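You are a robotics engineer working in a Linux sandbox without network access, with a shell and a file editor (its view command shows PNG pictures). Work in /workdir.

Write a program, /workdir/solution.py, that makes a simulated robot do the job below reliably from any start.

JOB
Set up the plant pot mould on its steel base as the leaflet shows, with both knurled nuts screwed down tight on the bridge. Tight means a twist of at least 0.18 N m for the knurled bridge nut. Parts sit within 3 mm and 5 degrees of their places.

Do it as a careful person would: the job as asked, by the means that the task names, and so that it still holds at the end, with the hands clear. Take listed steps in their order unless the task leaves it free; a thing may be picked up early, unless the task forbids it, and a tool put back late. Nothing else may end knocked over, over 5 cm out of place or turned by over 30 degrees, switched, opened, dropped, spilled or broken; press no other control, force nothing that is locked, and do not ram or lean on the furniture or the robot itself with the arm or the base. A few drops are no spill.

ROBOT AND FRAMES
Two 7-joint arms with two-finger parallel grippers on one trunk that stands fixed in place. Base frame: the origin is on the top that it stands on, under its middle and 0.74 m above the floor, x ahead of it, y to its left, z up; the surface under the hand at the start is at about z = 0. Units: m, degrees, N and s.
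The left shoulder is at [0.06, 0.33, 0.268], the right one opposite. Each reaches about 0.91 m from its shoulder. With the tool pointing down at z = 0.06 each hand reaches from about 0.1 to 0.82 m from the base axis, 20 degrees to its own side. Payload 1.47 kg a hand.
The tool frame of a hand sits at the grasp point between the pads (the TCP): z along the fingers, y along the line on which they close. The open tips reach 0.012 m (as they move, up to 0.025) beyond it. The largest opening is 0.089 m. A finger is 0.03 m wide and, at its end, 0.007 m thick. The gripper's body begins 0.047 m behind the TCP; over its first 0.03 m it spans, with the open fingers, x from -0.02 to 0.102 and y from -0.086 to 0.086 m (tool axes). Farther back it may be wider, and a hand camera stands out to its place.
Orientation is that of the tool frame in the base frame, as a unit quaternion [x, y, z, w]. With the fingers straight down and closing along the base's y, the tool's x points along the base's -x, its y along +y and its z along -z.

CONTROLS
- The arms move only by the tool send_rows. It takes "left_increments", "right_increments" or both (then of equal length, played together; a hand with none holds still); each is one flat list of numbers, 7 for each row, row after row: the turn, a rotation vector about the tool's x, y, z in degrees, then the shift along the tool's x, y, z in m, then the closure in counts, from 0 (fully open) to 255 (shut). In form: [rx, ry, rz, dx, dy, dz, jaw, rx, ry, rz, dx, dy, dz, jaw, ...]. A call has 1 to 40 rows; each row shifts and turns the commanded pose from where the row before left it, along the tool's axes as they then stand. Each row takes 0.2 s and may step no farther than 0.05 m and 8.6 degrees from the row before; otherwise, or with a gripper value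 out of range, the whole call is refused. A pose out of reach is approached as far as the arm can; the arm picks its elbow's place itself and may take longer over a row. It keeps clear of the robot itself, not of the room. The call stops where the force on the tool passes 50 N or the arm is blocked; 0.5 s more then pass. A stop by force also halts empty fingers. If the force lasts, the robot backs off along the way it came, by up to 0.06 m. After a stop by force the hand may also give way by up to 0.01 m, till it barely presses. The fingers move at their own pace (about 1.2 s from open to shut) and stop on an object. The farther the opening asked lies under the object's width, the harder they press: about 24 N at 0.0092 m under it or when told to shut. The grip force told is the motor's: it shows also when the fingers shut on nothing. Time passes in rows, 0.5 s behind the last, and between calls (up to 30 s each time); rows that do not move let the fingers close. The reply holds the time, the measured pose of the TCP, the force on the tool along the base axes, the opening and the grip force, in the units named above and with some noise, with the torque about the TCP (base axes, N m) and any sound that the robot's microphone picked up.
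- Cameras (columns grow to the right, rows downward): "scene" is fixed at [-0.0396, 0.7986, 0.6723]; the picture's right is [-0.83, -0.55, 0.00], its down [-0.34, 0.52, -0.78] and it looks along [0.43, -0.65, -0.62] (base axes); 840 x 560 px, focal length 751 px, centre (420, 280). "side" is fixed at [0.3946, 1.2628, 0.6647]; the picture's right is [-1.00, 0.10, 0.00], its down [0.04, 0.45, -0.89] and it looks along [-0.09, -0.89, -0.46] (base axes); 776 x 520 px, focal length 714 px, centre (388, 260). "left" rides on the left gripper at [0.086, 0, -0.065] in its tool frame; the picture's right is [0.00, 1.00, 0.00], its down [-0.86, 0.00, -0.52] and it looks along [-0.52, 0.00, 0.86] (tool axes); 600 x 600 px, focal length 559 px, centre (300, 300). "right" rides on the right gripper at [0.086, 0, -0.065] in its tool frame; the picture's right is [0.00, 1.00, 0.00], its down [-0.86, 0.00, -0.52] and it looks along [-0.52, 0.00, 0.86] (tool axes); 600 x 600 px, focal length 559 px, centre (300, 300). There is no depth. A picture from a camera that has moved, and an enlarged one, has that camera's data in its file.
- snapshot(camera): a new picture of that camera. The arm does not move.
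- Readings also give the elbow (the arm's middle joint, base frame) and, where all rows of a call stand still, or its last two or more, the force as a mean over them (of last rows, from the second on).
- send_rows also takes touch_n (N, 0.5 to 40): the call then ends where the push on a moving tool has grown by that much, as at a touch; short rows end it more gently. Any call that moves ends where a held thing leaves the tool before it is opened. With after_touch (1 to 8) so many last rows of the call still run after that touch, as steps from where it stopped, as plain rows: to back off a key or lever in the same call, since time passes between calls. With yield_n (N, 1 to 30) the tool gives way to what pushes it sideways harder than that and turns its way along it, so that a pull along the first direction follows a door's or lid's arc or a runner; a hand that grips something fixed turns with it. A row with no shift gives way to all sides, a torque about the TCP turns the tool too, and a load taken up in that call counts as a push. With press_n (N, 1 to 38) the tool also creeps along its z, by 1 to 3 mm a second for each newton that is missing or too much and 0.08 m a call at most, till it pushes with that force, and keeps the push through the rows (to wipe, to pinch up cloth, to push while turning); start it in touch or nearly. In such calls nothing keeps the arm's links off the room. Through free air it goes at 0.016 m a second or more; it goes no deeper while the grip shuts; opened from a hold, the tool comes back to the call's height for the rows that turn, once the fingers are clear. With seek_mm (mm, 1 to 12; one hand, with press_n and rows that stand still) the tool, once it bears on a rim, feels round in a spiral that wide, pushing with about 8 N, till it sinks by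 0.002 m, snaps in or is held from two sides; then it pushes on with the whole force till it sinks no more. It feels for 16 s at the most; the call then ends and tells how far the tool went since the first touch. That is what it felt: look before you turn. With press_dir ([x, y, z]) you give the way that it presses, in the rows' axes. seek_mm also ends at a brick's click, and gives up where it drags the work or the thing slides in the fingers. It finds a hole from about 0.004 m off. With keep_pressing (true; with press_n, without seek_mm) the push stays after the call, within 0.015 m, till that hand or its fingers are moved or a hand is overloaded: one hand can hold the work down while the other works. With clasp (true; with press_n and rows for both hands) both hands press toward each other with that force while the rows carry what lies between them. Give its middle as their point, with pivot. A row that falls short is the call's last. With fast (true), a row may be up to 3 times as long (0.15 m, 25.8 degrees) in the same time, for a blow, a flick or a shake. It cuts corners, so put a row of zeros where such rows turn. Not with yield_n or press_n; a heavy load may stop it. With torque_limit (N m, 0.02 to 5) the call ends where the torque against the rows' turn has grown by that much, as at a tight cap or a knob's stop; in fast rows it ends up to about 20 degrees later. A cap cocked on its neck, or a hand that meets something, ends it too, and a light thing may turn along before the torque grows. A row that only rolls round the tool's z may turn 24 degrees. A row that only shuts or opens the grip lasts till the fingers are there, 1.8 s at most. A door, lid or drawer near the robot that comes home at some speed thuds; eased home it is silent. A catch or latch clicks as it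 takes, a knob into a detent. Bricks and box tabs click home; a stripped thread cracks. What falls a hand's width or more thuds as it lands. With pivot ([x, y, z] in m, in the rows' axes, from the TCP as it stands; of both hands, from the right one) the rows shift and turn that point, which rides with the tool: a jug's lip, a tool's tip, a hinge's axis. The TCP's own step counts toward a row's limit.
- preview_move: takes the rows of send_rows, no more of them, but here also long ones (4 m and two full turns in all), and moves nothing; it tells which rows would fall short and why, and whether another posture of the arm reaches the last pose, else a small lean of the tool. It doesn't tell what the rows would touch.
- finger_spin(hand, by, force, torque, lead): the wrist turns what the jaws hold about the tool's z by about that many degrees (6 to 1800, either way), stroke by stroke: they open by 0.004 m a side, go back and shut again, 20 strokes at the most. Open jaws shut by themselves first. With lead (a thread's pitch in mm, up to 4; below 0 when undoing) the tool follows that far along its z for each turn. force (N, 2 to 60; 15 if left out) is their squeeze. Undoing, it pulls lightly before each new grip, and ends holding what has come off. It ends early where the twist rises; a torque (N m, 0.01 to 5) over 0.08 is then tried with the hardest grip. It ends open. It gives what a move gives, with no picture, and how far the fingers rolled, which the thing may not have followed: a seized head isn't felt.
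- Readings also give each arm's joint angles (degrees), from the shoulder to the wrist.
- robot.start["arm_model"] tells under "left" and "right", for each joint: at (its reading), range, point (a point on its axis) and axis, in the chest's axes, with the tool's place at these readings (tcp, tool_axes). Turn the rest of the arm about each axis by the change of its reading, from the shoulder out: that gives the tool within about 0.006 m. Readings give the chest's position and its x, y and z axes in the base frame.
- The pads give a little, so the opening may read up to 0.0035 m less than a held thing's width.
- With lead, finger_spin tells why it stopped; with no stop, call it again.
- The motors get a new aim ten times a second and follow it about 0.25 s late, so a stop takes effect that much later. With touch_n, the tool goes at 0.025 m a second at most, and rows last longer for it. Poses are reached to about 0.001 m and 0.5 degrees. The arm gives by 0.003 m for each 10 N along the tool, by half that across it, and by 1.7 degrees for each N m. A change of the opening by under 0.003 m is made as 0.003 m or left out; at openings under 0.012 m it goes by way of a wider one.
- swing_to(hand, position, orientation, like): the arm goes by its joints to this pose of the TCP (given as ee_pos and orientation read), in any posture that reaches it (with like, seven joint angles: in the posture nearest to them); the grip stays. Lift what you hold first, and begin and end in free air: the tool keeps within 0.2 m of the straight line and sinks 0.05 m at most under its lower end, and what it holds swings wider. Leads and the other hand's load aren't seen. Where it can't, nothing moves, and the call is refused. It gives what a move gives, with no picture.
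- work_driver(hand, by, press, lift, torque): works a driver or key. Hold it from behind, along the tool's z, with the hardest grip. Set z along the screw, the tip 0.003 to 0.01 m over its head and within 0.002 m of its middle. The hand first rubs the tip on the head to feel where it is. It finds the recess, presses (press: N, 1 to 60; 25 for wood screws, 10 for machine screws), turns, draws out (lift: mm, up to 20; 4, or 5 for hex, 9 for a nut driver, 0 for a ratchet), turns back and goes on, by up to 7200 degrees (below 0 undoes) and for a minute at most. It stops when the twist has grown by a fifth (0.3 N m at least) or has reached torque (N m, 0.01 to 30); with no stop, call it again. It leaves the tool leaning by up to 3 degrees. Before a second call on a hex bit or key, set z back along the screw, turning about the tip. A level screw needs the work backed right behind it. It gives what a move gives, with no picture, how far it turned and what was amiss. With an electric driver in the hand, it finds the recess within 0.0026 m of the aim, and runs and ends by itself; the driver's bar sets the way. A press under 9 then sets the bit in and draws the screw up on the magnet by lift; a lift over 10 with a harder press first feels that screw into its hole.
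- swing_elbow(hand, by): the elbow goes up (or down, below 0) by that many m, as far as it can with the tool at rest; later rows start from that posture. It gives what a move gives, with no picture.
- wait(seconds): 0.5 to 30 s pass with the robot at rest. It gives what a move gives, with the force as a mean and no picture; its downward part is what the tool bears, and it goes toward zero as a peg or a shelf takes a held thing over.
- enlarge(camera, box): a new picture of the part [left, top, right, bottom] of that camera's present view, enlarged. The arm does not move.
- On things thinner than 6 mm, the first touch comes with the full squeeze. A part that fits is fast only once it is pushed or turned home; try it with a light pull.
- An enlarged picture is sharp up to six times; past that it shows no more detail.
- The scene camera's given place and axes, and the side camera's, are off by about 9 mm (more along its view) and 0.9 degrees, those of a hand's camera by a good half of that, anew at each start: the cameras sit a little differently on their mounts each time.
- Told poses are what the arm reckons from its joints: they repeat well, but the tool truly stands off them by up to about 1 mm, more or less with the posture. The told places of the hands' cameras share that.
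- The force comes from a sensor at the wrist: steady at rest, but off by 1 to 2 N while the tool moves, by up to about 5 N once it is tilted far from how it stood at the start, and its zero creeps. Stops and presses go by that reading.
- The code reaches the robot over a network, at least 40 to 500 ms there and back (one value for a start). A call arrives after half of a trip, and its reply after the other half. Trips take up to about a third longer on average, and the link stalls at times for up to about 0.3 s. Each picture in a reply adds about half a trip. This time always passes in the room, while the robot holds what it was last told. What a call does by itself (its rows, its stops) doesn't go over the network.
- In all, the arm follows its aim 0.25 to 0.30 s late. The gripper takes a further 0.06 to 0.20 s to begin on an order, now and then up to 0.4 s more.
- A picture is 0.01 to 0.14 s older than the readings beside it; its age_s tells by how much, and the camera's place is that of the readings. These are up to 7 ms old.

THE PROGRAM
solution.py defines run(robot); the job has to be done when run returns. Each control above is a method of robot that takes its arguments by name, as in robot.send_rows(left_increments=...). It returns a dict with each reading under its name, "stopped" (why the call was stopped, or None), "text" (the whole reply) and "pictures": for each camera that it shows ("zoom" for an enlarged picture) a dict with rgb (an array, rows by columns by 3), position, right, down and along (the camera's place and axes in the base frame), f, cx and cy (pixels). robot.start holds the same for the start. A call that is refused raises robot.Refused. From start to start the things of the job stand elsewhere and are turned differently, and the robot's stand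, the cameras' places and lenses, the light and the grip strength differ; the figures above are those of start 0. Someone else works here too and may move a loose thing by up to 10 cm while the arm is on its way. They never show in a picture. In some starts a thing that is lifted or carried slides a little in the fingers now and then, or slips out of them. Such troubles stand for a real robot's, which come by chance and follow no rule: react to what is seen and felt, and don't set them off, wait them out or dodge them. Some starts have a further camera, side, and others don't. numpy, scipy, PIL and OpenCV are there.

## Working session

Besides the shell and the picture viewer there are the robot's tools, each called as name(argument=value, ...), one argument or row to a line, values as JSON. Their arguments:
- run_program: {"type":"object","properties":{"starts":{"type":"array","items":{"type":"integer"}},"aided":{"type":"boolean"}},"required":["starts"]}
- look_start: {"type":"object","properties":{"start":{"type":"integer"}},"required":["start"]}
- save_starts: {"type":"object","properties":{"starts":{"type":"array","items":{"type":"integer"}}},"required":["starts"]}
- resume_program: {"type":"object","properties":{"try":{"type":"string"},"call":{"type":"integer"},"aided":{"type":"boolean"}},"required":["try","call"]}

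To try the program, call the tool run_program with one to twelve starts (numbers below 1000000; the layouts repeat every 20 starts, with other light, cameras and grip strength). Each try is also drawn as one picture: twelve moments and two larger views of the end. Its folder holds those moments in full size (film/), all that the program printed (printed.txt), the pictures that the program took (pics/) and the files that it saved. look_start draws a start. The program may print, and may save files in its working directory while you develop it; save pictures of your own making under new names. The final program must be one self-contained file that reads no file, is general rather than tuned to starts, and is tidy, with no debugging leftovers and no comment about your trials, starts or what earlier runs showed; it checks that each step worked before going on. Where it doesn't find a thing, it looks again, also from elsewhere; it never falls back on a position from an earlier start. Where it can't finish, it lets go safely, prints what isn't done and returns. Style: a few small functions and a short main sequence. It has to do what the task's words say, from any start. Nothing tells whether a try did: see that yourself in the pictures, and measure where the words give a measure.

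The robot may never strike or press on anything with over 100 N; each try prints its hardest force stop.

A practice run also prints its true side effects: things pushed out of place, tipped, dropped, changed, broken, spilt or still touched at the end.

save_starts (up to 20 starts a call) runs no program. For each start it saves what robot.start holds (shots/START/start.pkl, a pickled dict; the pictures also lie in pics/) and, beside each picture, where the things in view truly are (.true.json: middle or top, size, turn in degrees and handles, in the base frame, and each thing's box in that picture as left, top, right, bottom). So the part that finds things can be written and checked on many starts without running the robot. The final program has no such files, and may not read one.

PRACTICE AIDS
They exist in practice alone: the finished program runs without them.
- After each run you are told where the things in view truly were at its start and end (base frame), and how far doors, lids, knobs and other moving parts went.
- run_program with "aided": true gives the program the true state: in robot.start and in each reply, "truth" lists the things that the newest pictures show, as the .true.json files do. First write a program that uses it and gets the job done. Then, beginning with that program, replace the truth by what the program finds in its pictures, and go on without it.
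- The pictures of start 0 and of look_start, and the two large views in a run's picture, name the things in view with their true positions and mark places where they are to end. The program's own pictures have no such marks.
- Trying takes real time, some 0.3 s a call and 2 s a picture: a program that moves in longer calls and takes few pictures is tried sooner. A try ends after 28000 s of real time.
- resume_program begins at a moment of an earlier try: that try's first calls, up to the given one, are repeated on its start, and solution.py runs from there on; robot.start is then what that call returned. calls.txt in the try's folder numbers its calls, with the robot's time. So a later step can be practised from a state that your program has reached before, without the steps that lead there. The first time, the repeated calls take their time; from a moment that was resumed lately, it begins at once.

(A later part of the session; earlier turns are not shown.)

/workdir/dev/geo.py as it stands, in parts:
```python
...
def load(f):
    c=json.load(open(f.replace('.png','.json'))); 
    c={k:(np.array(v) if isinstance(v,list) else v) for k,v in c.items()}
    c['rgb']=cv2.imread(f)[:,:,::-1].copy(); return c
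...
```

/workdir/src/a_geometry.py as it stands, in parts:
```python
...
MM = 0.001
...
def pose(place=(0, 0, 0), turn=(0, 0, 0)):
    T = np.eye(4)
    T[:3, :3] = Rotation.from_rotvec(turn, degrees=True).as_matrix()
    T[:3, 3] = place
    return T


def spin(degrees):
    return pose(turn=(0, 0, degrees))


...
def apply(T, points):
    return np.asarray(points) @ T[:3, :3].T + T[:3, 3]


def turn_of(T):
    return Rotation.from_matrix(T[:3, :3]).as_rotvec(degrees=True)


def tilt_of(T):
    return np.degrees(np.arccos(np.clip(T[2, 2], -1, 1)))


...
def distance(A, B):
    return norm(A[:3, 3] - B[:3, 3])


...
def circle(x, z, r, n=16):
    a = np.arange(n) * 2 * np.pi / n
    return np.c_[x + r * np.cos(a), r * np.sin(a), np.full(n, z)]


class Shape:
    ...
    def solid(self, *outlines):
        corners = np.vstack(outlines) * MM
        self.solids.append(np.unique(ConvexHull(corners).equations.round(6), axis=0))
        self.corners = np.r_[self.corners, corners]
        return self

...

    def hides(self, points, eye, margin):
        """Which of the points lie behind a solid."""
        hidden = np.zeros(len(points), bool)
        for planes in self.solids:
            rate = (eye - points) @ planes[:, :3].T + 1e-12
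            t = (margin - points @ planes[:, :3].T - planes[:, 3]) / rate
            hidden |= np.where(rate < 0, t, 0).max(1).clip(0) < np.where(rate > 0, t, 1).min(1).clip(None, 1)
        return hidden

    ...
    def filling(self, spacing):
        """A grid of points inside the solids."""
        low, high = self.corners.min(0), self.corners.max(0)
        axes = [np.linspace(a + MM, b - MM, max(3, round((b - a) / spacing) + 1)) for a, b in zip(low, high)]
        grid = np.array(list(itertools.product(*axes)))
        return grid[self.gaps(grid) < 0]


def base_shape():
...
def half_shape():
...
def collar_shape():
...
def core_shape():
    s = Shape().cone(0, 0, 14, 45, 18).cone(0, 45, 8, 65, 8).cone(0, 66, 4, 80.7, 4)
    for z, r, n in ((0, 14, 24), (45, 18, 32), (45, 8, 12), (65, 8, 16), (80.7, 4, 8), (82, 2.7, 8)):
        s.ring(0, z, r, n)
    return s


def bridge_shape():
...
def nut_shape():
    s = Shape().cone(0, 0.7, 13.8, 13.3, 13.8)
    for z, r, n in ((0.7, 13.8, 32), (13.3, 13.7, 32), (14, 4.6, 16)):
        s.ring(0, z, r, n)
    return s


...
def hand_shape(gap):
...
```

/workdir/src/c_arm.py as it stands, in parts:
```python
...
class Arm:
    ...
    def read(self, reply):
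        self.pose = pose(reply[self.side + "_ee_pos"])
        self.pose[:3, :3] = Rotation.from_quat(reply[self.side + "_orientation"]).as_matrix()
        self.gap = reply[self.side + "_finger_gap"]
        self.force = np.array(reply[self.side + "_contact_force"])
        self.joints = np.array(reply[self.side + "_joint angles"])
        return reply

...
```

```bash
cd /workdir && cat src/c_arm.py && cat dev/v1.py && cat dev/geo.py dev/mont.py && tail -40 solution.py
```

```text
# ---------------------------------------------------------------- arms

CAMERA = pose((0.0863, 0, -0.0637), (0, -31, 0)) @ spin(90)     # a hand's camera in its tool frame
WIDEST = 0.0888                                                 # opening of the fingers
ELBOW_ROOM = 0.135                                              # how far the right elbow may stand out beside its shoulder


class Arm:
    def __init__(self, robot, side):
        self.robot, self.side, self.model = robot, side, robot.start["arm_model"][side]
        self.chest = np.array(robot.start["chest position"])
        self.shoulder = self.chest + self.model["point"][0]
        self.mount = np.eye(4)          # where the camera truly sits, against its told pose
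        self.closure = 0
        self.read(robot.start)
        self.aim = self.pose

    def read(self, reply):
        self.pose = pose(reply[self.side + "_ee_pos"])
        self.pose[:3, :3] = Rotation.from_quat(reply[self.side + "_orientation"]).as_matrix()
        self.gap = reply[self.side + "_finger_gap"]
        self.force = np.array(reply[self.side + "_contact_force"])
        self.joints = np.array(reply[self.side + "_joint angles"])
        return reply

    def forward(self, joints):
        """The tool's pose, and a point and the axis of each joint, at these joint angles."""
        T, points, axes = pose(self.chest), [], []
        for point, axis, angle in zip(self.model["point"], np.array(self.model["axis"]), joints - self.model["at"]):
            points.append(apply(T, point))
            axes.append(T[:3, :3] @ axis)
            T = T @ pose(point, axis * angle) @ pose(np.negative(point))
        tool = pose(self.model["tcp"])
        tool[:3, :3] = np.transpose(self.model["tool_axes"])
        return T @ tool, np.array(points), np.array(axes)

    def radius(self, T):
        return norm(T[:2, 3] - self.shoulder[:2])

    def posture(self, T):
        """Joint angles for the tool pose T with the elbow up and tucked in; None where there are none."""
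        x, y = T[:2, 3] - self.shoulder[:2]
        bearing = np.degrees(np.arctan2(y, x)) * np.sign(self.model["axis"][0][2])
        for swivel in (0, 15, 30, 45, 60):
            joints = np.array([bearing - swivel, 0, swivel, 110, 0, 70, 0.0])
            now, _, axes = self.forward(joints)
            joints[6] = turn_of(T @ inv(now)) @ axes[6]
            for _ in range(25):
                now, points, axes = self.forward(joints)
                miss = np.r_[T[:3, 3] - now[:3, 3], 0.3 * np.radians(turn_of(T @ inv(now)))]
                if norm(miss) < 0.3 * MM:
                    break
                J = np.c_[np.cross(axes, now[:3, 3] - points), 0.3 * axes].T * (1, 1, 0, 1, 1, 1, 1)
                step = np.linalg.solve(J.T @ J + 1e-4 * np.eye(7), J.T @ miss)
                joints += np.degrees(step * min(1, 0.4 / abs(step).max()))
            joints[6] = (joints[6] + 180) % 360 - 180
            if norm(miss) >= 0.3 * MM or not 28 < joints[3] < 176 or abs(joints[6]) > 172:
                return None
            housing = points[3][1] - 0.113 * abs(axes[3][1]) - 0.045 * norm(axes[3][[0, 2]])
            if self.side == "left" or self.shoulder[1] - housing < ELBOW_ROOM:
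                return joints
        return None

    def swing(self, T):
        joints = self.posture(T)
        if joints is None:
            raise Trouble(f"the {self.side} arm can't reach {T[:3, 3].round(3)}")
        try:
            reply = self.read(self.robot.swing_to(hand=self.side, position=T[:3, 3].tolist(), like=joints.tolist(),
                                                  orientation=Rotation.from_matrix(T[:3, :3]).as_quat().tolist()))
        except self.robot.Refused as why:
            raise Trouble(f"the {self.side} arm can't swing to {T[:3, 3].round(3)}: {why}") from None
        self.aim = self.pose if reply["stopped"] else T
        if reply["stopped"]:
            raise Trouble(reply["stopped"])

    def send(self, rows, **options):
        return self.read(self.robot.send_rows(**{self.side + "_increments": [float(v) for v in rows]}, **options))

    def move(self, T, step=0.03, **options):
        """Go straight to T; returns why the move was stopped, or None."""
        change = inv(self.aim) @ T
        shift, turn = change[:3, 3], turn_of(change)
        n = int(np.clip(np.ceil(max(norm(shift) / step, norm(turn) / 8)), 1, 40))
        rows = [v for i in range(n) for v in (*turn / n, *apply(pose(turn=-turn * i / n), shift / n), self.closure)]
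        stopped = self.send(rows, **options)["stopped"]
        if stopped and "row's line" in stopped:
            part = (inv(self.aim) @ self.pose)[:3, 3] @ shift / max(shift @ shift, 1e-12)
            self.aim = self.aim @ pose(shift * part, turn * part)
        else:
            self.aim = self.pose if stopped or distance(self.pose, T) > 4 * MM else T
        return stopped

    def set_gap(self, gap):
        self.closure = round(255 * np.clip(1 - gap / WIDEST, 0, 1))
        self.send([0] * 6 + [self.closure])

    def look(self):
        return View(self.robot.snapshot(camera=self.side)["pictures"][self.side], self)
import numpy as np, cv2, json
from scipy.spatial import ConvexHull
from scipy.spatial.transform import Rotation
MM=0.001
def pose(p=(0,0,0),rot=(0,0,0)):
    T=np.eye(4); T[:3,:3]=Rotation.from_rotvec(rot,degrees=True).as_matrix(); T[:3,3]=p; return T
def apply(T,P): return P@T[:3,:3].T+T[:3,3]
inv=np.linalg.inv
def rect(x0,x1,y0,y1,z): return [(x0,y0,z),(x1,y0,z),(x1,y1,z),(x0,y1,z)]
def circle(x,z,r,n=16):
    a=np.arange(n)*2*np.pi/n; return np.c_[x+r*np.cos(a),r*np.sin(a),np.full(n,z)]
class Shape:
    def __init__(s): s.solids=[]; s.P=np.zeros((0,3)); s.T=np.zeros((0,3)); s.cones=[]; s.tag=[]; s.k=0
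    def solid(s,*pts): s.solids.append(np.unique(ConvexHull(np.vstack(pts)*MM).equations.round(6),axis=0))
    def add(s,P,T): s.P=np.r_[s.P,P*MM]; s.T=np.r_[s.T,T]
    def line(s,pts,closed=True,n=12):
        pts=np.array(pts,float)
        for a,b in list(zip(pts,np.roll(pts,-1,0)))[:None if closed else -1]:
            t=(np.arange(n)+1)/(n+1); s.add(a+np.outer(t,b-a),np.tile((b-a)/np.linalg.norm(b-a),(n,1)))
    def ring(s,x,z,r,n=20): s.add(circle(x,z,r,n),np.roll(circle(0,0,1,n),-n//4,0))
    def cone(s,x,z0,r0,z1,r1): s.solid(circle(x,z0,r0),circle(x,z1,r1)); s.cones.append(np.array([x,z0,r0,z1,r1])*MM)
    def edges(s,eye):
        P,T=[s.P],[s.T]
        for x,z0,r0,z1,r1 in s.cones:
            d=eye[:2]-(x,0); k=(r1-r0)/(z1-z0); t=np.linspace(.15,.85,8)[:,None]
            c=np.clip((r0+k*(eye[2]-z0))/np.linalg.norm(d),-1,1)
            for a in np.arctan2(d[1],d[0])+np.array([1,-1])*np.arccos(c):
                lo=np.array([x+r0*np.cos(a),r0*np.sin(a),z0]); hi=np.array([x+r1*np.cos(a),r1*np.sin(a),z1])
                P.append(lo+t*(hi-lo)); T.append(np.tile((hi-lo)/np.linalg.norm(hi-lo),(len(t),1)))
        return np.vstack(P),np.vstack(T)
    def hides(s,P,eye,grow):
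        out=np.zeros(len(P),bool); D=eye-P
        for E in s.solids:
            gap=P@E[:,:3].T+E[:,3]-grow; rate=D@E[:,:3].T; t=-gap/np.where(abs(rate)<1e-9,1e-9,rate)
            out|=np.where(rate<=-1e-9,t,0).max(1).clip(0)<np.where(rate>-1e-9,t,1).min(1).clip(None,1)
        return out
class View:
    def __init__(s,pic):
        s.told=np.eye(4); R=np.c_[pic['right'],pic['down'],pic['along']]; s.told[:3,:3]=Rotation.from_matrix(R).as_matrix(); s.told[:3,3]=pic['position']
        s.f=pic['f']; s.c=np.array([pic['cx'],pic['cy']])-0.5; s.rgb=pic['rgb']
        s.img=cv2.GaussianBlur(np.log(s.rgb.astype(np.float32)+25),(0,0),1.0)
    def px(s,Pc): return Pc[:,:2]/Pc[:,2:]*s.f+s.c
def search(v,uv,n,reach):
    d=np.arange(-reach-1.5,reach+1.6,0.5); t=n[:,::-1]*(1,-1); prof=0
    for k in (-3,-1.5,0,1.5,3):
        q=(uv[:,None]+k*t[:,None]+d[None,:,None]*n[:,None]).astype(np.float32)
        prof=prof+cv2.remap(v.img,q[...,0],q[...,1],cv2.INTER_CUBIC,borderMode=cv2.BORDER_REPLICATE)/5
    g=np.linalg.norm(prof[:,2:]-prof[:,:-2],axis=2); d=d[2:-2]
    a,b,c=g[:,:-2],g[:,1:-1],g[:,2:]
    val=((b>a)&(b>=c))*b/(b+0.05)*np.exp(-(d/reach)**2)
    i=val.argmax(1); r=np.arange(len(i)); a,b,c=a[r,i],b[r,i],c[r,i]
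    return d[i]+0.25*(a-c)/np.minimum(a-2*b+c,-1e-9)*(val[r,i]>0), b*(val[r,i]>0)
import numpy as np, json, cv2, pickle
def load(f):
    c=json.load(open(f.replace('.png','.json'))); 
    c={k:(np.array(v) if isinstance(v,list) else v) for k,v in c.items()}
    c['rgb']=cv2.imread(f)[:,:,::-1].copy(); return c
def ray(c,u,v): return c['along']+c['right']*(u-c['cx'])/c['f']+c['down']*(v-c['cy'])/c['f']
def hit(c,u,v,z):
    d=ray(c,u,v); return c['position']+d*(z-c['position'][2])/d[2]
def proj(c,P):
    d=np.asarray(P)-c['position']; w=d@c['along']
    return np.stack([c['cx']+c['f']*(d@c['right'])/w,c['cy']+c['f']*(d@c['down'])/w],-1)
def ortho(c,z,x0,x1,y0,y1,res):
    xs=np.arange(x1,x0,-res); ys=np.arange(y1,y0,-res)
    X,Y=np.meshgrid(xs,ys,indexing='ij'); P=np.stack([X,Y,np.full_like(X,z)],-1)
    uv=(proj(c,P)-0.5).astype(np.float32)
    uv[(P-c['position'])@c['along']<0]=-10
    return cv2.remap(c['rgb'],uv[...,0],uv[...,1],cv2.INTER_LINEAR)
import cv2,numpy as np,sys,os
def mont(fs,cols,size,out='/workdir/dev/a.png'):
    ims=[]
    for f in fs:
        im=cv2.imread(f); k=size/max(im.shape[:2]); im=cv2.resize(im,None,fx=k,fy=k,interpolation=cv2.INTER_AREA)
        o=np.zeros((size,size,3),np.uint8); o[:im.shape[0],:im.shape[1]]=im[:size,:size]
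        cv2.putText(o,os.path.basename(f)[:-4],(4,16),0,.5,(0,255,255),1); ims.append(o)
    while len(ims)%cols: ims.append(np.zeros((size,size,3),np.uint8))
    cv2.imwrite(out,np.vstack([np.hstack(ims[i:i+cols]) for i in range(0,len(ims),cols)]))
if __name__=='__main__': mont(sys.argv[3:],int(sys.argv[1]),int(sys.argv[2]))
            raise Trouble(f"the {self.side} arm can't swing to {T[:3, 3].round(3)}: {why}") from None
        self.aim = self.pose if reply["stopped"] else T
        if reply["stopped"]:
            raise Trouble(reply["stopped"])

    def send(self, rows, **options):
        return self.read(self.robot.send_rows(**{self.side + "_increments": [float(v) for v in rows]}, **options))

    def move(self, T, step=0.03, **options):
        """Go straight to T; returns why the move was stopped, or None."""
        change = inv(self.aim) @ T
        shift, turn = change[:3, 3], turn_of(change)
        n = int(np.clip(np.ceil(max(norm(shift) / step, norm(turn) / 8)), 1, 40))
        rows = [v for i in range(n) for v in (*turn / n, *apply(pose(turn=-turn * i / n), shift / n), self.closure)]
        stopped = self.send(rows, **options)["stopped"]
        if stopped and "row's line" in stopped:
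            part = (inv(self.aim) @ self.pose)[:3, 3] @ shift / max(shift @ shift, 1e-12)
            self.aim = self.aim @ pose(shift * part, turn * part)
        else:
            self.aim = self.pose if stopped or distance(self.pose, T) > 4 * MM else T
        return stopped

    def set_gap(self, gap):
        self.closure = round(255 * np.clip(1 - gap / WIDEST, 0, 1))
        self.send([0] * 6 + [self.closure])

    def look(self):
        return View(self.robot.snapshot(camera=self.side)["pictures"][self.side], self)
class View:
    def __init__(s,*a): pass
def run(robot):
    L,R=Arm(robot,'left'),Arm(robot,'right')
    def tool(x,y,z,yaw): return pose((x,y,z))@spin(yaw)@DOWN
    def go(a,T):
        a.swing(T); print(a.side,T[:3,3],a.joints,a.posture(T).round(0))
    go(L,tool(0.47,0.40,0.33,180)); L.look()
    go(R,tool(0.47,-0.14,0.33,180)); R.look()
    go(R,tool(0.47,0.07,0.33,180)); R.look()
    go(R,tool(0.38,-0.33,0.33,180))
    go(L,tool(0.47,0.2,0.33,180)); L.look()
```

```bash
cd /workdir && ls runs runs/007_start0 runs/007_start0/pics && python3 dev/mont.py 4 480 runs/007_start0/pics/00[1-9]*.png runs/007_start2/pics/00[1-9]*.png runs/007_start5/pics/00[1-9]*.png; ls runs/007_start0/pics/*.png
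```

```text
runs:
002_start0
003_start0
004_start0
005_start18
006_start18
007_start0
007_start1
007_start10
007_start11
007_start2
007_start3
007_start4
007_start5
007_start6
007_start7
007_start8
007_start9

runs/007_start0:
calls.txt
film
film.png
pics
printed.txt
solution.py

runs/007_start0/pics:
000_left.json
000_left.png
000_right.json
000_right.png
000_scene.json
000_scene.png
000_side.json
000_side.png
002_left.json
002_left.png
005_right.json
005_right.png
007_right.json
007_right.png
011_left.json
011_left.png
runs/007_start0/pics/000_left.png
runs/007_start0/pics/000_right.png
runs/007_start0/pics/000_scene.png
runs/007_start0/pics/000_side.png
runs/007_start0/pics/002_left.png
runs/007_start0/pics/005_right.png
runs/007_start0/pics/007_right.png
runs/007_start0/pics/011_left.png
```

View /workdir/dev/a.png

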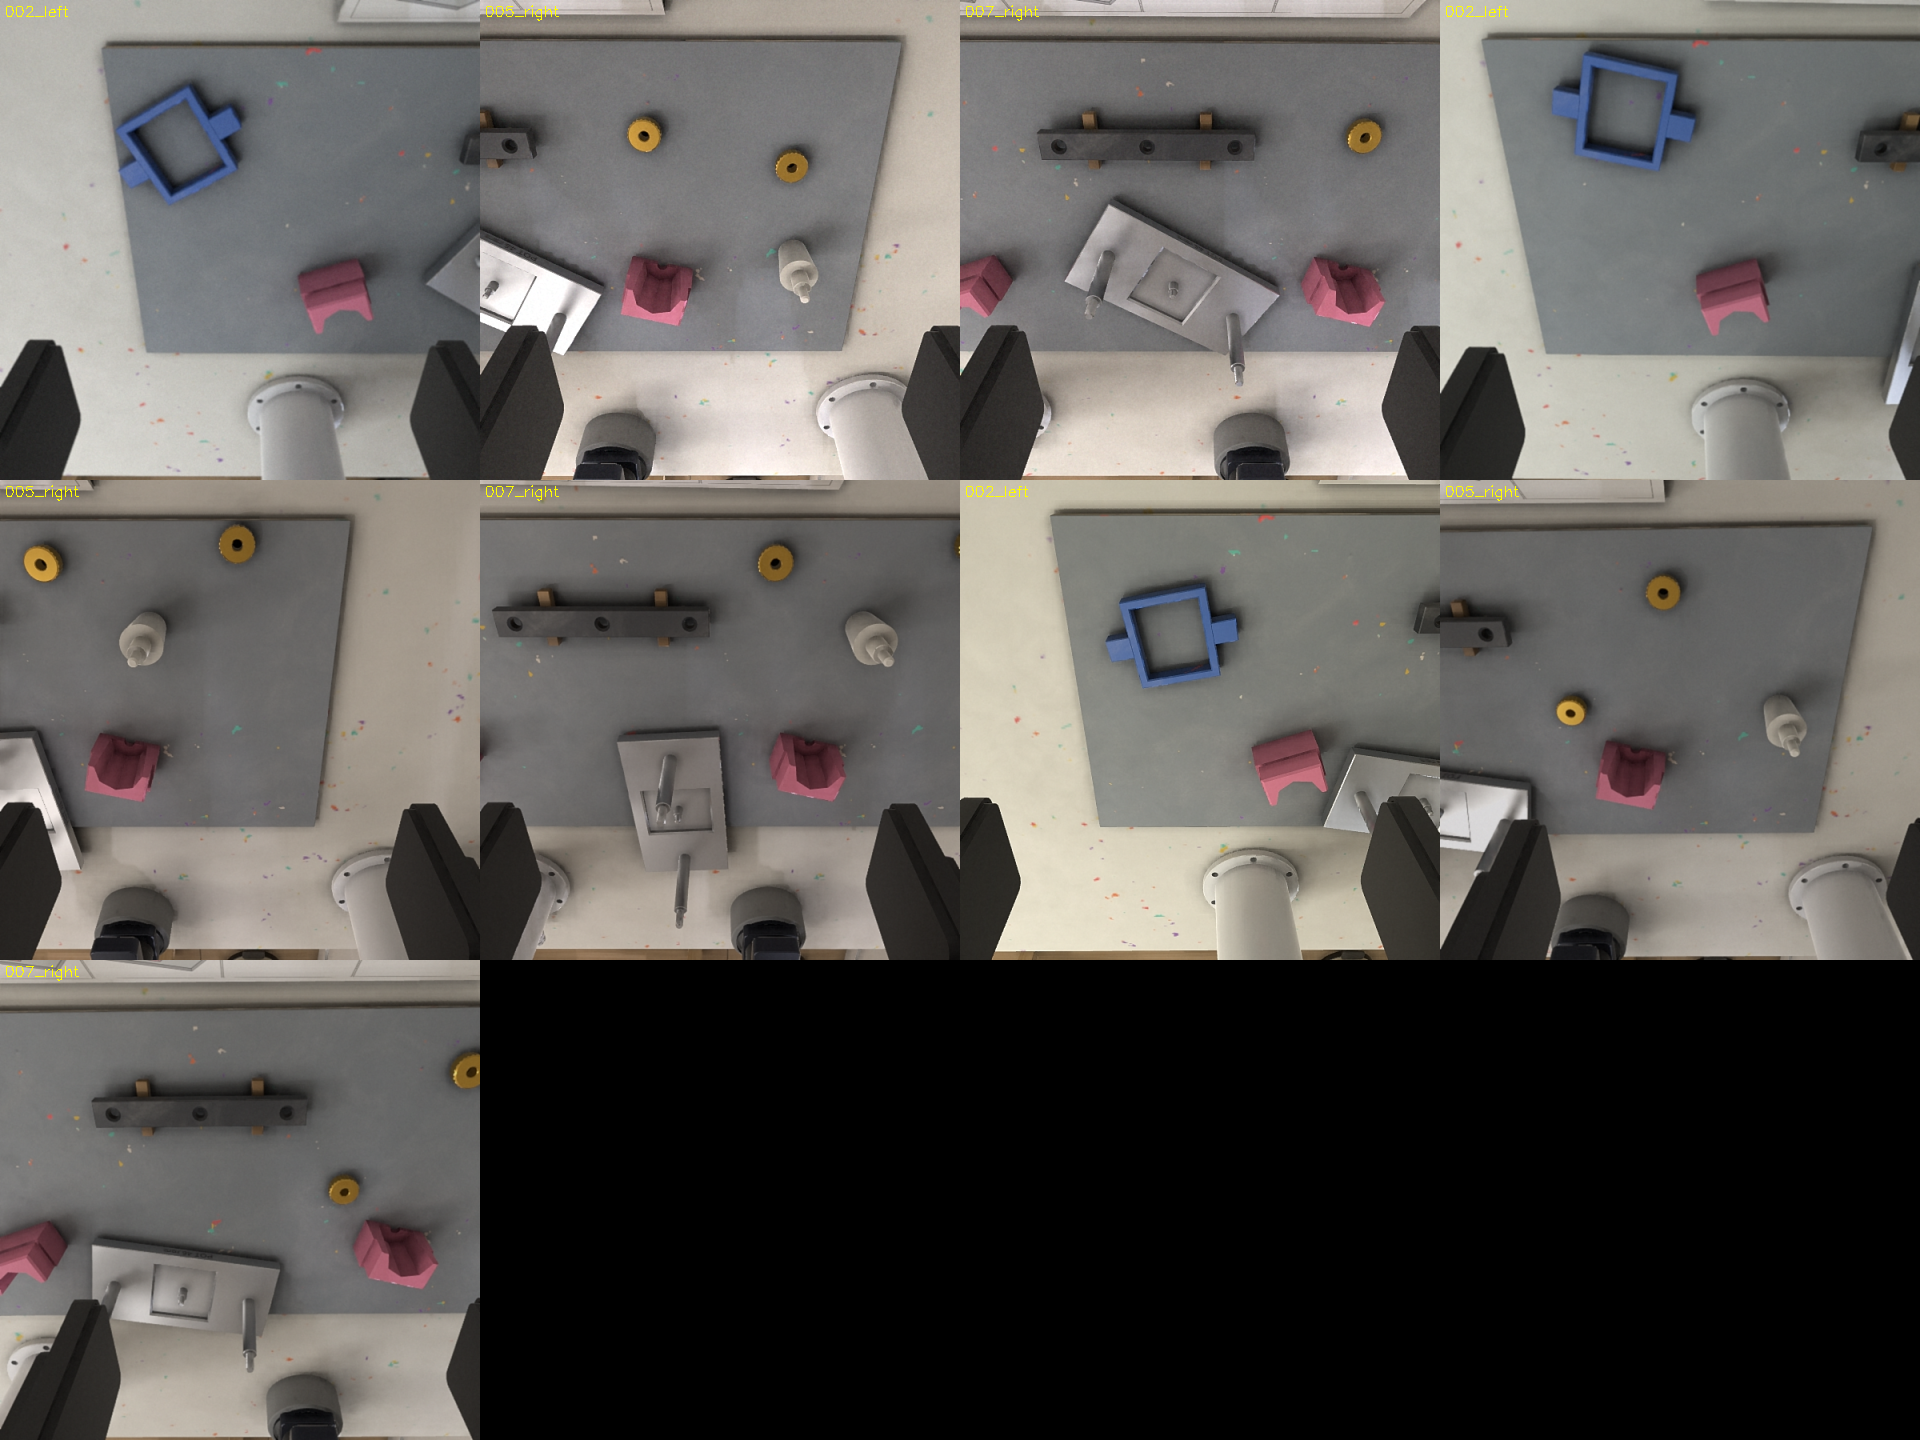

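View /workdir/start0/pics/000_scene.png

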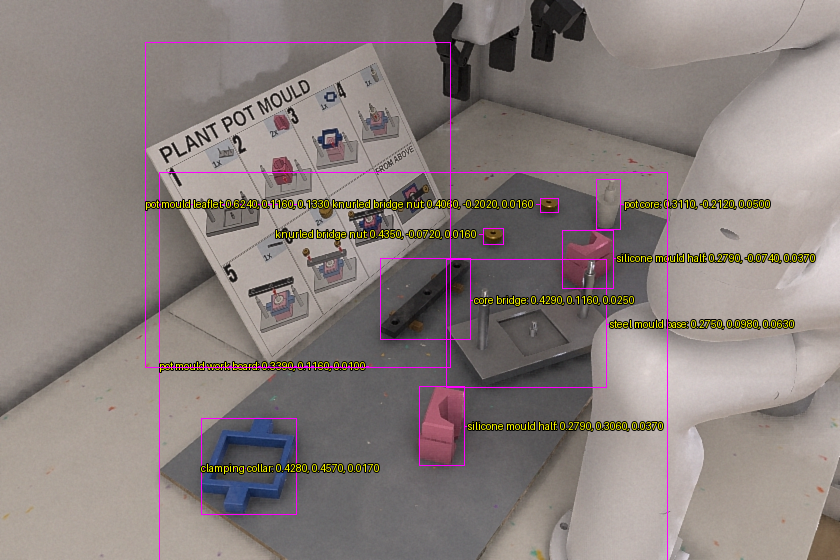

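```bash
cd /workdir && cat runs/007_start0/pics/005_right.json; echo; python3 - <<'E'
import json,glob,pickle
t=json.load(open(glob.glob('shots/2/pics/*scene*.true.json')[0]))
print(json.dumps(t)[:1500])
s=pickle.load(open('shots/2/start.pkl','rb'))
print(s.keys())
print({k:(v if k!='rgb' else v.shape) for k,v in s['pictures']['left'].items()})
print(s['left_ee_pos'],s['left_orientation'])
print(s['arm_model']['left'])
E
cat runs/007_start0/calls.txt | cut -c1-200; cat runs/007_start0/printed.txt
```

```text
{"position": [0.5552, -0.1401, 0.3937], "right": [-0.0007, -1.0, 0.0017], "down": [-0.8562, 0.0015, 0.5165], "along": [-0.5166, -0.0011, -0.8562], "f": 558.8, "cx": 300.0, "cy": 300.0, "age_s": 0.123}
{"time_s": 0.0, "things": [{"name": "steel mould base", "centre": [0.205, 0.112, 0.061], "size": [0.2, 0.104, 0.108], "yaw": 3.0, "tilt": 1, "foot_top_z": [0.006, 0.117], "box": [281, 333, 444, 504]}, {"name": "silicone mould half", "centre": [0.279, 0.356, 0.037], "size": [0.064, 0.036, 0.056], "yaw": -70.0, "tilt": 0, "foot_top_z": [0.009, 0.065], "box": [240, 275, 294, 326]}, {"name": "silicone mould half", "centre": [0.279, -0.024, 0.037], "size": [0.064, 0.036, 0.056], "yaw": 75.0, "tilt": 0, "foot_top_z": [0.009, 0.065], "box": [461, 395, 520, 469]}, {"name": "clamping collar", "centre": [0.453, 0.455, 0.017], "size": [0.116, 0.082, 0.016], "yaw": -102.0, "tilt": 0, "foot_top_z": [0.009, 0.025], "box": [267, 201, 335, 249]}, {"name": "pot core", "centre": [0.42, -0.063, 0.05], "size": [0.036, 0.036, 0.082], "yaw": -8.0, "tilt": 0, "foot_top_z": [0.009, 0.091], "box": [561, 345, 591, 396]}, {"name": "core bridge", "centre": [0.429, 0.166, 0.025], "size": [0.184, 0.024, 0.012], "yaw": -90.0, "tilt": 0, "foot_top_z": [0.019, 0.031], "box": [381, 271, 494, 339]}, {"name":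 "knurled bridge nut", "centre": [0.477, 0.019, 0.016], "size": [0.028, 0.028, 0.014], "yaw": 100.0, "tilt": 0, "foot_top_z": [0.009, 0.023], "box": [530, 323, 551, 343]}, {"name": "knurled bridge nut", "centre": [0.492, -0.142, 0.016], "size": [0.028, 0.028, 0.014], "yaw": 144.0, "tilt": 0, "foot_top_z": [0.009, 0.023], "box": [640, 369, 664, 390]}, {"name": "pot mould leaflet", "centre": [0.629, 0.18, 0.1
dict_keys(['stopped', 'text', 'clock', 'left_ee_pos', 'left_orientation', 'left_contact_force', 'left_wrist_torque', 'left_finger_gap', 'left_gripper_force', 'left_joint angles', 'left_elbow', 'right_ee_pos', 'right_orientation', 'right_contact_force', 'right_wrist_torque', 'right_finger_gap', 'right_gripper_force', 'right_joint angles', 'right_elbow', 'chest position', 'chest axes', 'pictures', 'arm_model'])
{'position': array([0.3314, 0.2583, 0.398 ]), 'right': array([9.0e-04, 1.0e+00, 2.2e-03]), 'down': array([ 0.8561, -0.0019,  0.5169]), 'along': array([ 0.5169,  0.0013, -0.8561]), 'f': 558.8, 'cx': 300.0, 'cy': 300.0, 'age_s': 0.028, 'rgb': (600, 600, 3)}
[0.4175, 0.259, 0.3347] [0.001, 1.0, 0.001, 0.0]
{'at': [65.08, -31.67, -40.49, 120.38, -20.09, 85.09, -149.22], 'range': [[-175.0, 175.0], [-116.0, 118.0], [-175.0, 175.0], [-3.0, 181.0], [-175.0, 175.0], [-95.0, 178.0], [-175.0, 175.0]], 'point': [[0.06, 0.33, 0.0], [0.06, 0.33, 0.0], [-0.0048, 0.4695, 0.2494], [0.0404, 0.453, 0.2704], [0.3523, 0.2975, 0.3135], [0.3523, 0.2975, 0.3135], [0.4176, 0.2587, 0.2164]], 'axis': [[0.0, 0.0, -1.0], [0.9069, 0.4213, 0.0], [0.2212, -0.4761, -0.8511], [0.4568, 0.8217, -0.3409], [-0.8552, 0.5111, 0.086], [0.5131, 0.8583, 0.0014], [-0.0003, -0.0015, 1.0]], 'slides': [False, False, False, False, False, False, False], 'tcp': [0.4176, 0.2589, 0.0666], 'tool_axes': [[-1.0, 0.0016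, -0.0003], [0.0016, 1.0, 0.0015], [0.0003, 0.0015, -1.0]]}
1 3.4 s swing_to
2 3.6 s snapshot
3 7.9 s swing_to
4 8.0 s snapshot
5 10.3 s swing_to
6 10.5 s snapshot
7 13.3 s swing_to
8 14.8 s swing_to
9 14.9 s snapshot
left [0.47 0.4  0.33] [ -7.4 -12.6  -2.1 113.5  -0.4  78.8  -9.2] [-10. -12.   0. 113.  -0.  79. -10.]
right [ 0.47 -0.14  0.33] [ 30.   -5.4  -4.8 106.1  -0.6  79.2  25.4] [ 25.  -5.   0. 106.  -0.  79.  25.]
right [0.47 0.07 0.33] [43.4 20.   1.1 74.3 -0.6 85.8 44.4] [44. 20.  0. 74. -0. 86. 44.]
right [ 0.38 -0.33  0.33] [ 2.000e-01 -3.100e+01  0.000e+00  1.288e+02 -1.000e-01  8.220e+01
  2.000e-01] [  0. -31.   0. 129.  -0.  82.   0.]
left [0.47 0.2  0.33] [ 16.2  -9.7   1.4 110.7   0.   78.9  17.6] [ 18. -10.   0. 111.  -0.  79.  18.]
```

```bash
cd /workdir && cat > src/b_vision.py <<'E'


# ---------------------------------------------------------------- seeing

class View:
    """One picture by a hand's camera."""

    def __init__(self, picture, arm):
        self.arm, self.tool, self.hand = arm, arm.pose, hand_shape(arm.gap)
        self.told = pose(picture["position"])
        self.told[:3, :3] = Rotation.from_matrix(np.c_[picture["right"], picture["down"], picture["along"]]).as_matrix()
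        self.focus, self.centre = picture["f"], np.array([picture["cx"], picture["cy"]]) - 0.5
        self.image = cv2.GaussianBlur(np.log(picture["rgb"].astype(np.float32) + 25), (0, 0), 1.0)
        self.maps = {}

    @property
    def camera(self):
        return self.told @ self.arm.mount

    def pixels(self, points):
        seen = apply(inv(self.camera), points)
        return seen[..., :2] / seen[..., 2:].clip(0.01) * self.focus + self.centre

    def scale(self, T):
        """Pixels to the metre at T."""
        return self.focus / distance(self.camera, T)

    def shows(self, points):
        """Which of the points lie in the picture and not behind the fingers."""
        to_tool = inv(self.tool)
        behind = self.hand.hides(apply(to_tool, points), apply(to_tool, self.camera[:3, 3]), 2 * MM, fingers=True)
        return (abs(self.pixels(points) - self.centre) < self.centre - 6).all(1) & ~behind

    def outline(self, shape, T, others=()):
        """Edge points of a shape at T that nothing hides, and the edges' directions."""
        eye = self.camera[:3, 3]
        points, tangents = shape.edges(apply(inv(T), eye))
        points, tangents = apply(T, points), tangents @ T[:3, :3].T
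        seen = np.ones(len(points), bool)
        for other in others:
            local = apply(inv(other.pose), np.r_[points, [eye]])
            seen &= ~other.shape.hides(local[:-1], local[-1], 0.5 * MM)
        return points[seen], tangents[seen]

    def normals(self, points, tangents):
        along = self.pixels(points + tangents * MM) - self.pixels(points)
        return along[:, ::-1] * (1, -1) / (norm(along, axis=1, keepdims=True) + 1e-9)

    def ridges(self, spread):
        """For eight directions, how surely an edge across that direction lies within spread pixels."""
        if spread not in self.maps:
            dx, dy = (cv2.Sobel(self.image, -1, *order, scale=1 / 8) for order in ((1, 0), (0, 1)))
            slopes = np.array([norm(dx * np.cos(a) + dy * np.sin(a), axis=2) for a in np.arange(8) * np.pi / 8])
            strength = (slopes - 2 * np.roll(slopes, 4, 0) - 0.004).clip(0)
            disc = cv2.getStructuringElement(cv2.MORPH_ELLIPSE, (2 * spread + 1,) * 2)
            self.maps[spread] = np.array([cv2.blur(cv2.dilate(s / (s + 0.015), disc), (spread + 1 | 1,) * 2)
                                          for s in strength.astype(np.float32)])
        return self.maps[spread]

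    def tint(self, colour):
        """How well each pixel suits a colour."""
        if colour not in self.maps:
            r, g, b = np.moveaxis(self.image - np.median(self.image[:400], axis=(0, 1)), 2, 0)
            grey = 0.22 - np.maximum(abs(r - g), abs(b - g))
            suits = {"pink": np.minimum(r - g - 0.2, b - g + 0.08), "blue": b - r - 0.25,
                     "brass": np.minimum(r - b - 0.3, g - b - 0.15), "dark": np.minimum(grey, -0.15 - g),
                     "white": np.minimum(grey, g + 0.05), "grey": grey}[colour]
            self.maps[colour] = (0.5 + suits / 0.1).clip(0, 1)
        return self.maps[colour]

    def rate(self, thing, T, shifts, spread):
        """How well the thing, at T moved by each of the shifts, explains the picture: from 0 to 1."""
        def mean_of(maps, layers, points, unseen):
            u, v = np.moveaxis(self.pixels(points + shifts[:, None]).round().astype(int), 2, 0)
            inside = (np.minimum(u, v) >= 0) & (u < maps.shape[2]) & (v < maps.shape[1])
            return np.where(inside, maps[layers, v * inside, u * inside], unseen).mean(1)
        points, tangents = self.outline(thing.shape, T)
        some = slice(None, None, len(points) // 90 + 1)
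        normals = self.normals(points[some], tangents[some])
        layers = np.round(np.arctan2(normals[:, 1], normals[:, 0]) * 8 / np.pi).astype(int) % 8
        edges = mean_of(self.ridges(max(1, round(spread * self.scale(T)))), layers, points[some], 0.2)
        return edges * mean_of(self.tint(thing.colour)[None], 0, apply(T, thing.body), 0.5)

    def offsets(self, points, normals, reach):
        """How many pixels along its normal the likeliest edge lies from each point, and how strong it is."""
        steps = np.arange(-reach - 1.5, reach + 1.6, 0.5)
        across = self.pixels(points)[:, None] + steps[:, None] * normals[:, None]
        along = normals[:, None, ::-1] * (1, -1)
        profile = np.mean([cv2.remap(self.image, (across + k * along).astype(np.float32), None, cv2.INTER_CUBIC,
                                     borderMode=cv2.BORDER_REPLICATE) for k in (-3, -1.5, 0, 1.5, 3)], axis=0)
        slope = norm(profile[:, 2:] - profile[:, :-2], axis=2)
        a, b, c, steps = slope[:, :-2], slope[:, 1:-1], slope[:, 2:], steps[2:-2]
        merit = ((b > a) & (b >= c)) * b / (b + 0.05) * np.exp(-(steps / reach) ** 2)
        best = np.arange(len(points)), merit.argmax(1)
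        a, b, c, found = a[best], b[best], c[best], merit[best] > 0
        return steps[best[1]] + 0.25 * (a - c) / np.minimum(a - 2 * b + c, -1e-9) * found, b * found

    def matches(self, shape, T, reach, others):
        """Seen edge points of a shape at T, each with its offset in pixels, its weight and d offset / d point."""
        points, tangents = self.outline(shape, T, others)
        shown = self.shows(points)
        points, normals = points[shown], self.normals(points[shown], tangents[shown])
        if not len(points):
            return points, np.zeros(0), np.zeros(0), points
        reach = max(2.0, reach * self.scale(T))
        offsets, strength = self.offsets(points, normals, reach)
        weights = strength ** 2 / (strength ** 2 + 0.02 ** 2) / (1 + (3 * offsets / reach) ** 2) ** 2
        rates = np.transpose([((self.pixels(points + 1e-5 * e) - self.pixels(points)) * normals).sum(1) / 1e-5
                              for e in np.eye(3)])
        return points, offsets, weights, rates


def twist_rates(frame, points, rates):
    """How the points' offsets change as they shift (m) and turn (degrees) with a frame, in its own axes."""
    return np.c_[rates @ frame[:3, :3], np.radians(np.cross(points - frame[:3, 3], rates)) @ frame[:3, :3]]


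def twist_of(T):
    return np.r_[T[:3, 3], turn_of(T)]


def fit(views, shape, expected, leeway, others=(), reach=4 * MM):
    """Refine a pose till the shape's edges lie on those of the views; also gives the share of them that do.

    leeway tells how far it may well lie from the expected pose: three shifts and three turns.
    """
    T, stiffness = expected, 1 / np.square(leeway)
    for reach in np.geomspace(reach, 0.6 * MM, 10):
        H, g, fitting = np.diag(stiffness), -stiffness * twist_of(inv(expected) @ T), []
        for view in views:
            points, offsets, weights, rates = view.matches(shape, T, reach, others)
            J = twist_rates(T, points, rates)
            H, g = H + J.T * weights @ J, g + J.T * weights @ offsets
            fitting += list(weights > 0.2)
        step = np.linalg.solve(H, g)
        T = T @ pose(step[:3], step[3:])
    return T, sum(fitting) / (len(fitting) + 5)


def scan(view, thing, low, high, height, step=4 * MM):
    """The best places of an upright thing between the corners low and high, one for each patch: (rating, pose)."""
    found = []
    patches = np.ceil((high - low) / 0.1).astype(int)
    size = (high - low) / patches
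    shifts = np.array([(x, y, 0) for x, y in itertools.product(*(np.arange(-s / 2, s / 2, step) for s in size))])
    for patch in np.ndindex(*patches):
        middle = pose((*(low + size * (np.array(patch) + 0.5)), height))
        places = apply(middle, shifts + thing.body.mean(0))
        likely = shifts[view.shows(places)]
        if len(likely):
            turns = [middle @ spin(yaw) for yaw in thing.yaws]
            ratings = np.array([view.rate(thing, T, likely, step / 2) for T in turns])
            turn, shift = np.unravel_index(ratings.argmax(), ratings.shape)
            found.append((ratings.max(), pose(likely[shift]) @ turns[turn]))
    return found
E
python3 - <<'E'
import re
s=open('/workdir/src/a_geometry.py').read()
s=s.replace('''    def hides(self, points, eye, margin):
        """Which of the points lie behind a solid."""
        hidden = np.zeros(len(points), bool)
        for planes in self.solids:
''','''    def hides(self, points, eye, margin, fingers=False):
        """Which of the points lie behind a solid."""
        hidden = np.zeros(len(points), bool)
        for planes in self.solids[3 if fingers else 0:]:
''')
open('/workdir/src/a_geometry.py','w').write(s)
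E
cat > dev/off.py <<'E'
"""offline helpers"""
import sys,json,glob,time,numpy as np,cv2
sys.path.insert(0,'/workdir/dev')
from geo import load
for f in ('a_geometry','b_vision'): exec(open(f'/workdir/src/{f}.py').read())
CAM=pose((0.0863,0,-0.0637),(0,-31.15,0))@spin(90)
class FakeArm:
    def __init__(s): s.mount=np.eye(4); s.gap=0.0888
def view_of(f,arm=None,gap=0.0888):
    p=load(f); arm=arm or FakeArm(); arm.gap=gap
    T=pose(p['position']); T[:3,:3]=Rotation.from_matrix(np.c_[p['right'],p['down'],p['along']]).as_matrix()
    arm.pose=T@inv(CAM); v=View(p,arm); v.rgb=p['rgb']; return v
def truth(start):
    out={}
    for f in glob.glob(f'/workdir/shots/{start%20}/pics/*.true.json'):
        for t in json.load(open(f))['things']: out[(t['name'],tuple(t['centre']))]=t
    return list(out.values())
def draw(v,items,k=1,im=None):
    im=cv2.resize(v.rgb[:,:,::-1],None,fx=k,fy=k,interpolation=cv2.INTER_CUBIC) if im is None else im
    for shape,T,col in items:
        P,_=v.outline(shape,T); P=P[v.shows(P)]
        for u in v.pixels(P): cv2.circle(im,tuple((((u+0.5)*k-0.5)*16).round().astype(int)),16,col,-1,cv2.LINE_AA,4)
    return im
class Th:
    def __init__(s,name,shape,colour,yaws,z=0.009):
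        s.name,s.shape,s.colour,s.yaws,s.z=name,shape,colour,yaws,z
        b=shape.filling(0.008); s.body=b[::len(b)//30+1]
TH=[Th('steel mould base',base_shape(),'grey',range(0,180,4)),Th('silicone mould half',half_shape(),'pink',range(0,360,10)),
    Th('clamping collar',collar_shape(),'blue',range(0,180,6)),Th('pot core',core_shape(),'white',[0]),
    Th('core bridge',bridge_shape(),'dark',range(0,180,4),0.019),Th('knurled bridge nut',nut_shape(),'brass',[0])]
def origin(t):
    T=pose((*t['centre'][:2],t['foot_top_z'][0]))@spin(t['yaw'])
    return T@pose((0,-0.018,0)) if 'half' in t['name'] else T
E
cat > dev/t1.py <<'E'
from off import *
for st in map(int,sys.argv[1:]):
    vs=[view_of(f) for f in sorted(glob.glob(f'/workdir/runs/007_start{st}/pics/0*.png')) if '/000_' not in f]
    tr=truth(st); by=[t for t in tr if 'board' in t['name']][0]['centre'][1]
    for th in TH:
        t0=time.time(); c=[]
        for i,v in enumerate(vs):
            c+=[(r,T,i) for r,T in scan(v,th,np.array([0.16,by-0.41]),np.array([0.52,by+0.41]),th.z)]
        c.sort(key=lambda a:-a[0]); out=[]; keep=[]
        for r,T,i in c:
            if all(distance(T,K)>0.03 for K in keep):
                keep.append(T)
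                F,q=fit([vs[i]],th.shape,T,[.01,.01,.002,1,1,10])
                d=min(norm(origin(t)[:2,3]-F[:2,3]) for t in tr if t['name']==th.name)
                out.append(f'{r:.2f}/{q:.2f} v{i} {d*1000:4.0f}')
                if len(keep)==4: break
        print(st,th.name[-6:],' | '.join(out),f'{time.time()-t0:.1f}s')
E
cd dev && python3 t1.py 0 2 5
```

```text
0 d base 0.86/0.82 v2    3 | 0.51/0.32 v3   76 | 0.48/0.25 v3  181 | 0.47/0.23 v2  187 16.1s
0 d half 0.79/0.85 v1    3 | 0.74/0.54 v0    4 | 0.46/0.29 v1   51 | 0.34/0.38 v2   39 7.9s
0 collar 0.85/0.51 v0    6 | 0.10/0.38 v0  329 | 0.10/0.22 v1  416 | 0.09/0.22 v1  395 7.4s
0 t core 0.73/0.79 v1    3 | 0.57/0.38 v1  227 | 0.44/0.39 v2  363 | 0.39/0.40 v1  300 0.4s
0 bridge 0.84/0.35 v2    5 | 0.48/0.23 v3   49 | 0.45/0.38 v2   46 | 0.40/0.20 v1  129 9.5s
0 ge nut 0.86/0.59 v1    4 | 0.79/0.62 v1    2 | 0.15/0.43 v2  226 | 0.15/0.37 v1  132 0.4s
2 d base 0.86/0.72 v3   10 | 0.43/0.31 v3  147 | 0.42/0.22 v2  253 | 0.41/0.20 v3  263 15.6s
2 d half 0.80/0.70 v0    9 | 0.78/0.68 v1    4 | 0.42/0.32 v1   50 | 0.25/0.33 v3   45 7.6s
2 collar 0.82/0.61 v0    9 | 0.11/0.21 v0   64 | 0.11/0.33 v1  399 | 0.11/0.10 v0   80 7.0s
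2 t core 0.75/0.85 v2    5 | 0.43/0.20 v3  245 | 0.35/0.27 v2  289 | 0.33/0.17 v2  245 0.4s
2 bridge 0.84/0.74 v3    9 | 0.49/0.51 v3   48 | 0.46/0.54 v2   47 | 0.36/0.34 v1  225 8.9s
2 ge nut 0.77/0.55 v1    4 | 0.71/0.59 v1    0 | 0.19/0.24 v0  188 | 0.14/0.45 v3   84 0.4s
5 d base 0.80/0.84 v3    5 | 0.49/0.21 v1  110 | 0.43/0.19 v2  114 | 0.42/0.27 v3  130 14.6s
5 d half 0.86/0.84 v0    5 | 0.75/0.76 v2   16 | 0.43/0.28 v1   54 | 0.30/0.26 v2   60 7.6s
5 collar 0.80/0.64 v0    4 | 0.14/0.21 v3   32 | 0.09/0.16 v1  381 | 0.08/0.31 v0  321 7.5s
5 t core 0.64/0.76 v1   15 | 0.42/0.13 v2  376 | 0.39/0.26 v3  510 | 0.39/0.26 v2  424 0.4s
5 bridge 0.82/0.40 v3    6 | 0.54/0.33 v1  277 | 0.47/0.24 v2   49 | 0.45/0.21 v2  155 9.6s
5 ge nut 0.85/0.56 v2   13 | 0.75/0.61 v1   15 | 0.15/0.32 v3  212 | 0.14/0.32 v3  138 0.4s
```

```bash
cd /workdir/dev && cat > t2.py <<'E'
from off import *
st=int(sys.argv[1])
vs=[view_of(f) for f in sorted(glob.glob(f'/workdir/runs/007_start{st}/pics/0*.png')) if '/000_' not in f]
tr=truth(st); tiles=[]
for th in TH:
    for t in tr:
        if t['name']!=th.name: continue
        T=origin(t); best=None
        for v in vs:
            c=scan(v,th,T[:2,3]-0.025,T[:2,3]+0.025,th.z)
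            if c and (best is None or c[0][0]>best[0]): best=(*c[0],v)
        r,S,v=best
        F,q=fit([v],th.shape,S,[.01,.01,.004,1,1,10])
        k=4 if 'base' not in th.name and 'core bridge'!=th.name else 2
        im=draw(v,[(th.shape,F,(0,255,0))],k); u=(v.pixels(apply(F,th.body.mean(0)))*k).astype(int)
        im=np.pad(im,((300,300),(300,300),(0,0)))[u[1]+60:u[1]+540,u[0]+60:u[0]+540].copy()
        cv2.putText(im,f'{r:.2f} {q:.2f} z{F[2,3]*1000:.1f} t{tilt_of(F):.1f}',(4,16),0,.5,(0,255,255),1); tiles.append(im)
cv2.imwrite('a.png',np.vstack([np.hstack(tiles[:4]),np.hstack(tiles[4:8])]))
E
python3 t2.py 0
```

```text
(no output)
```

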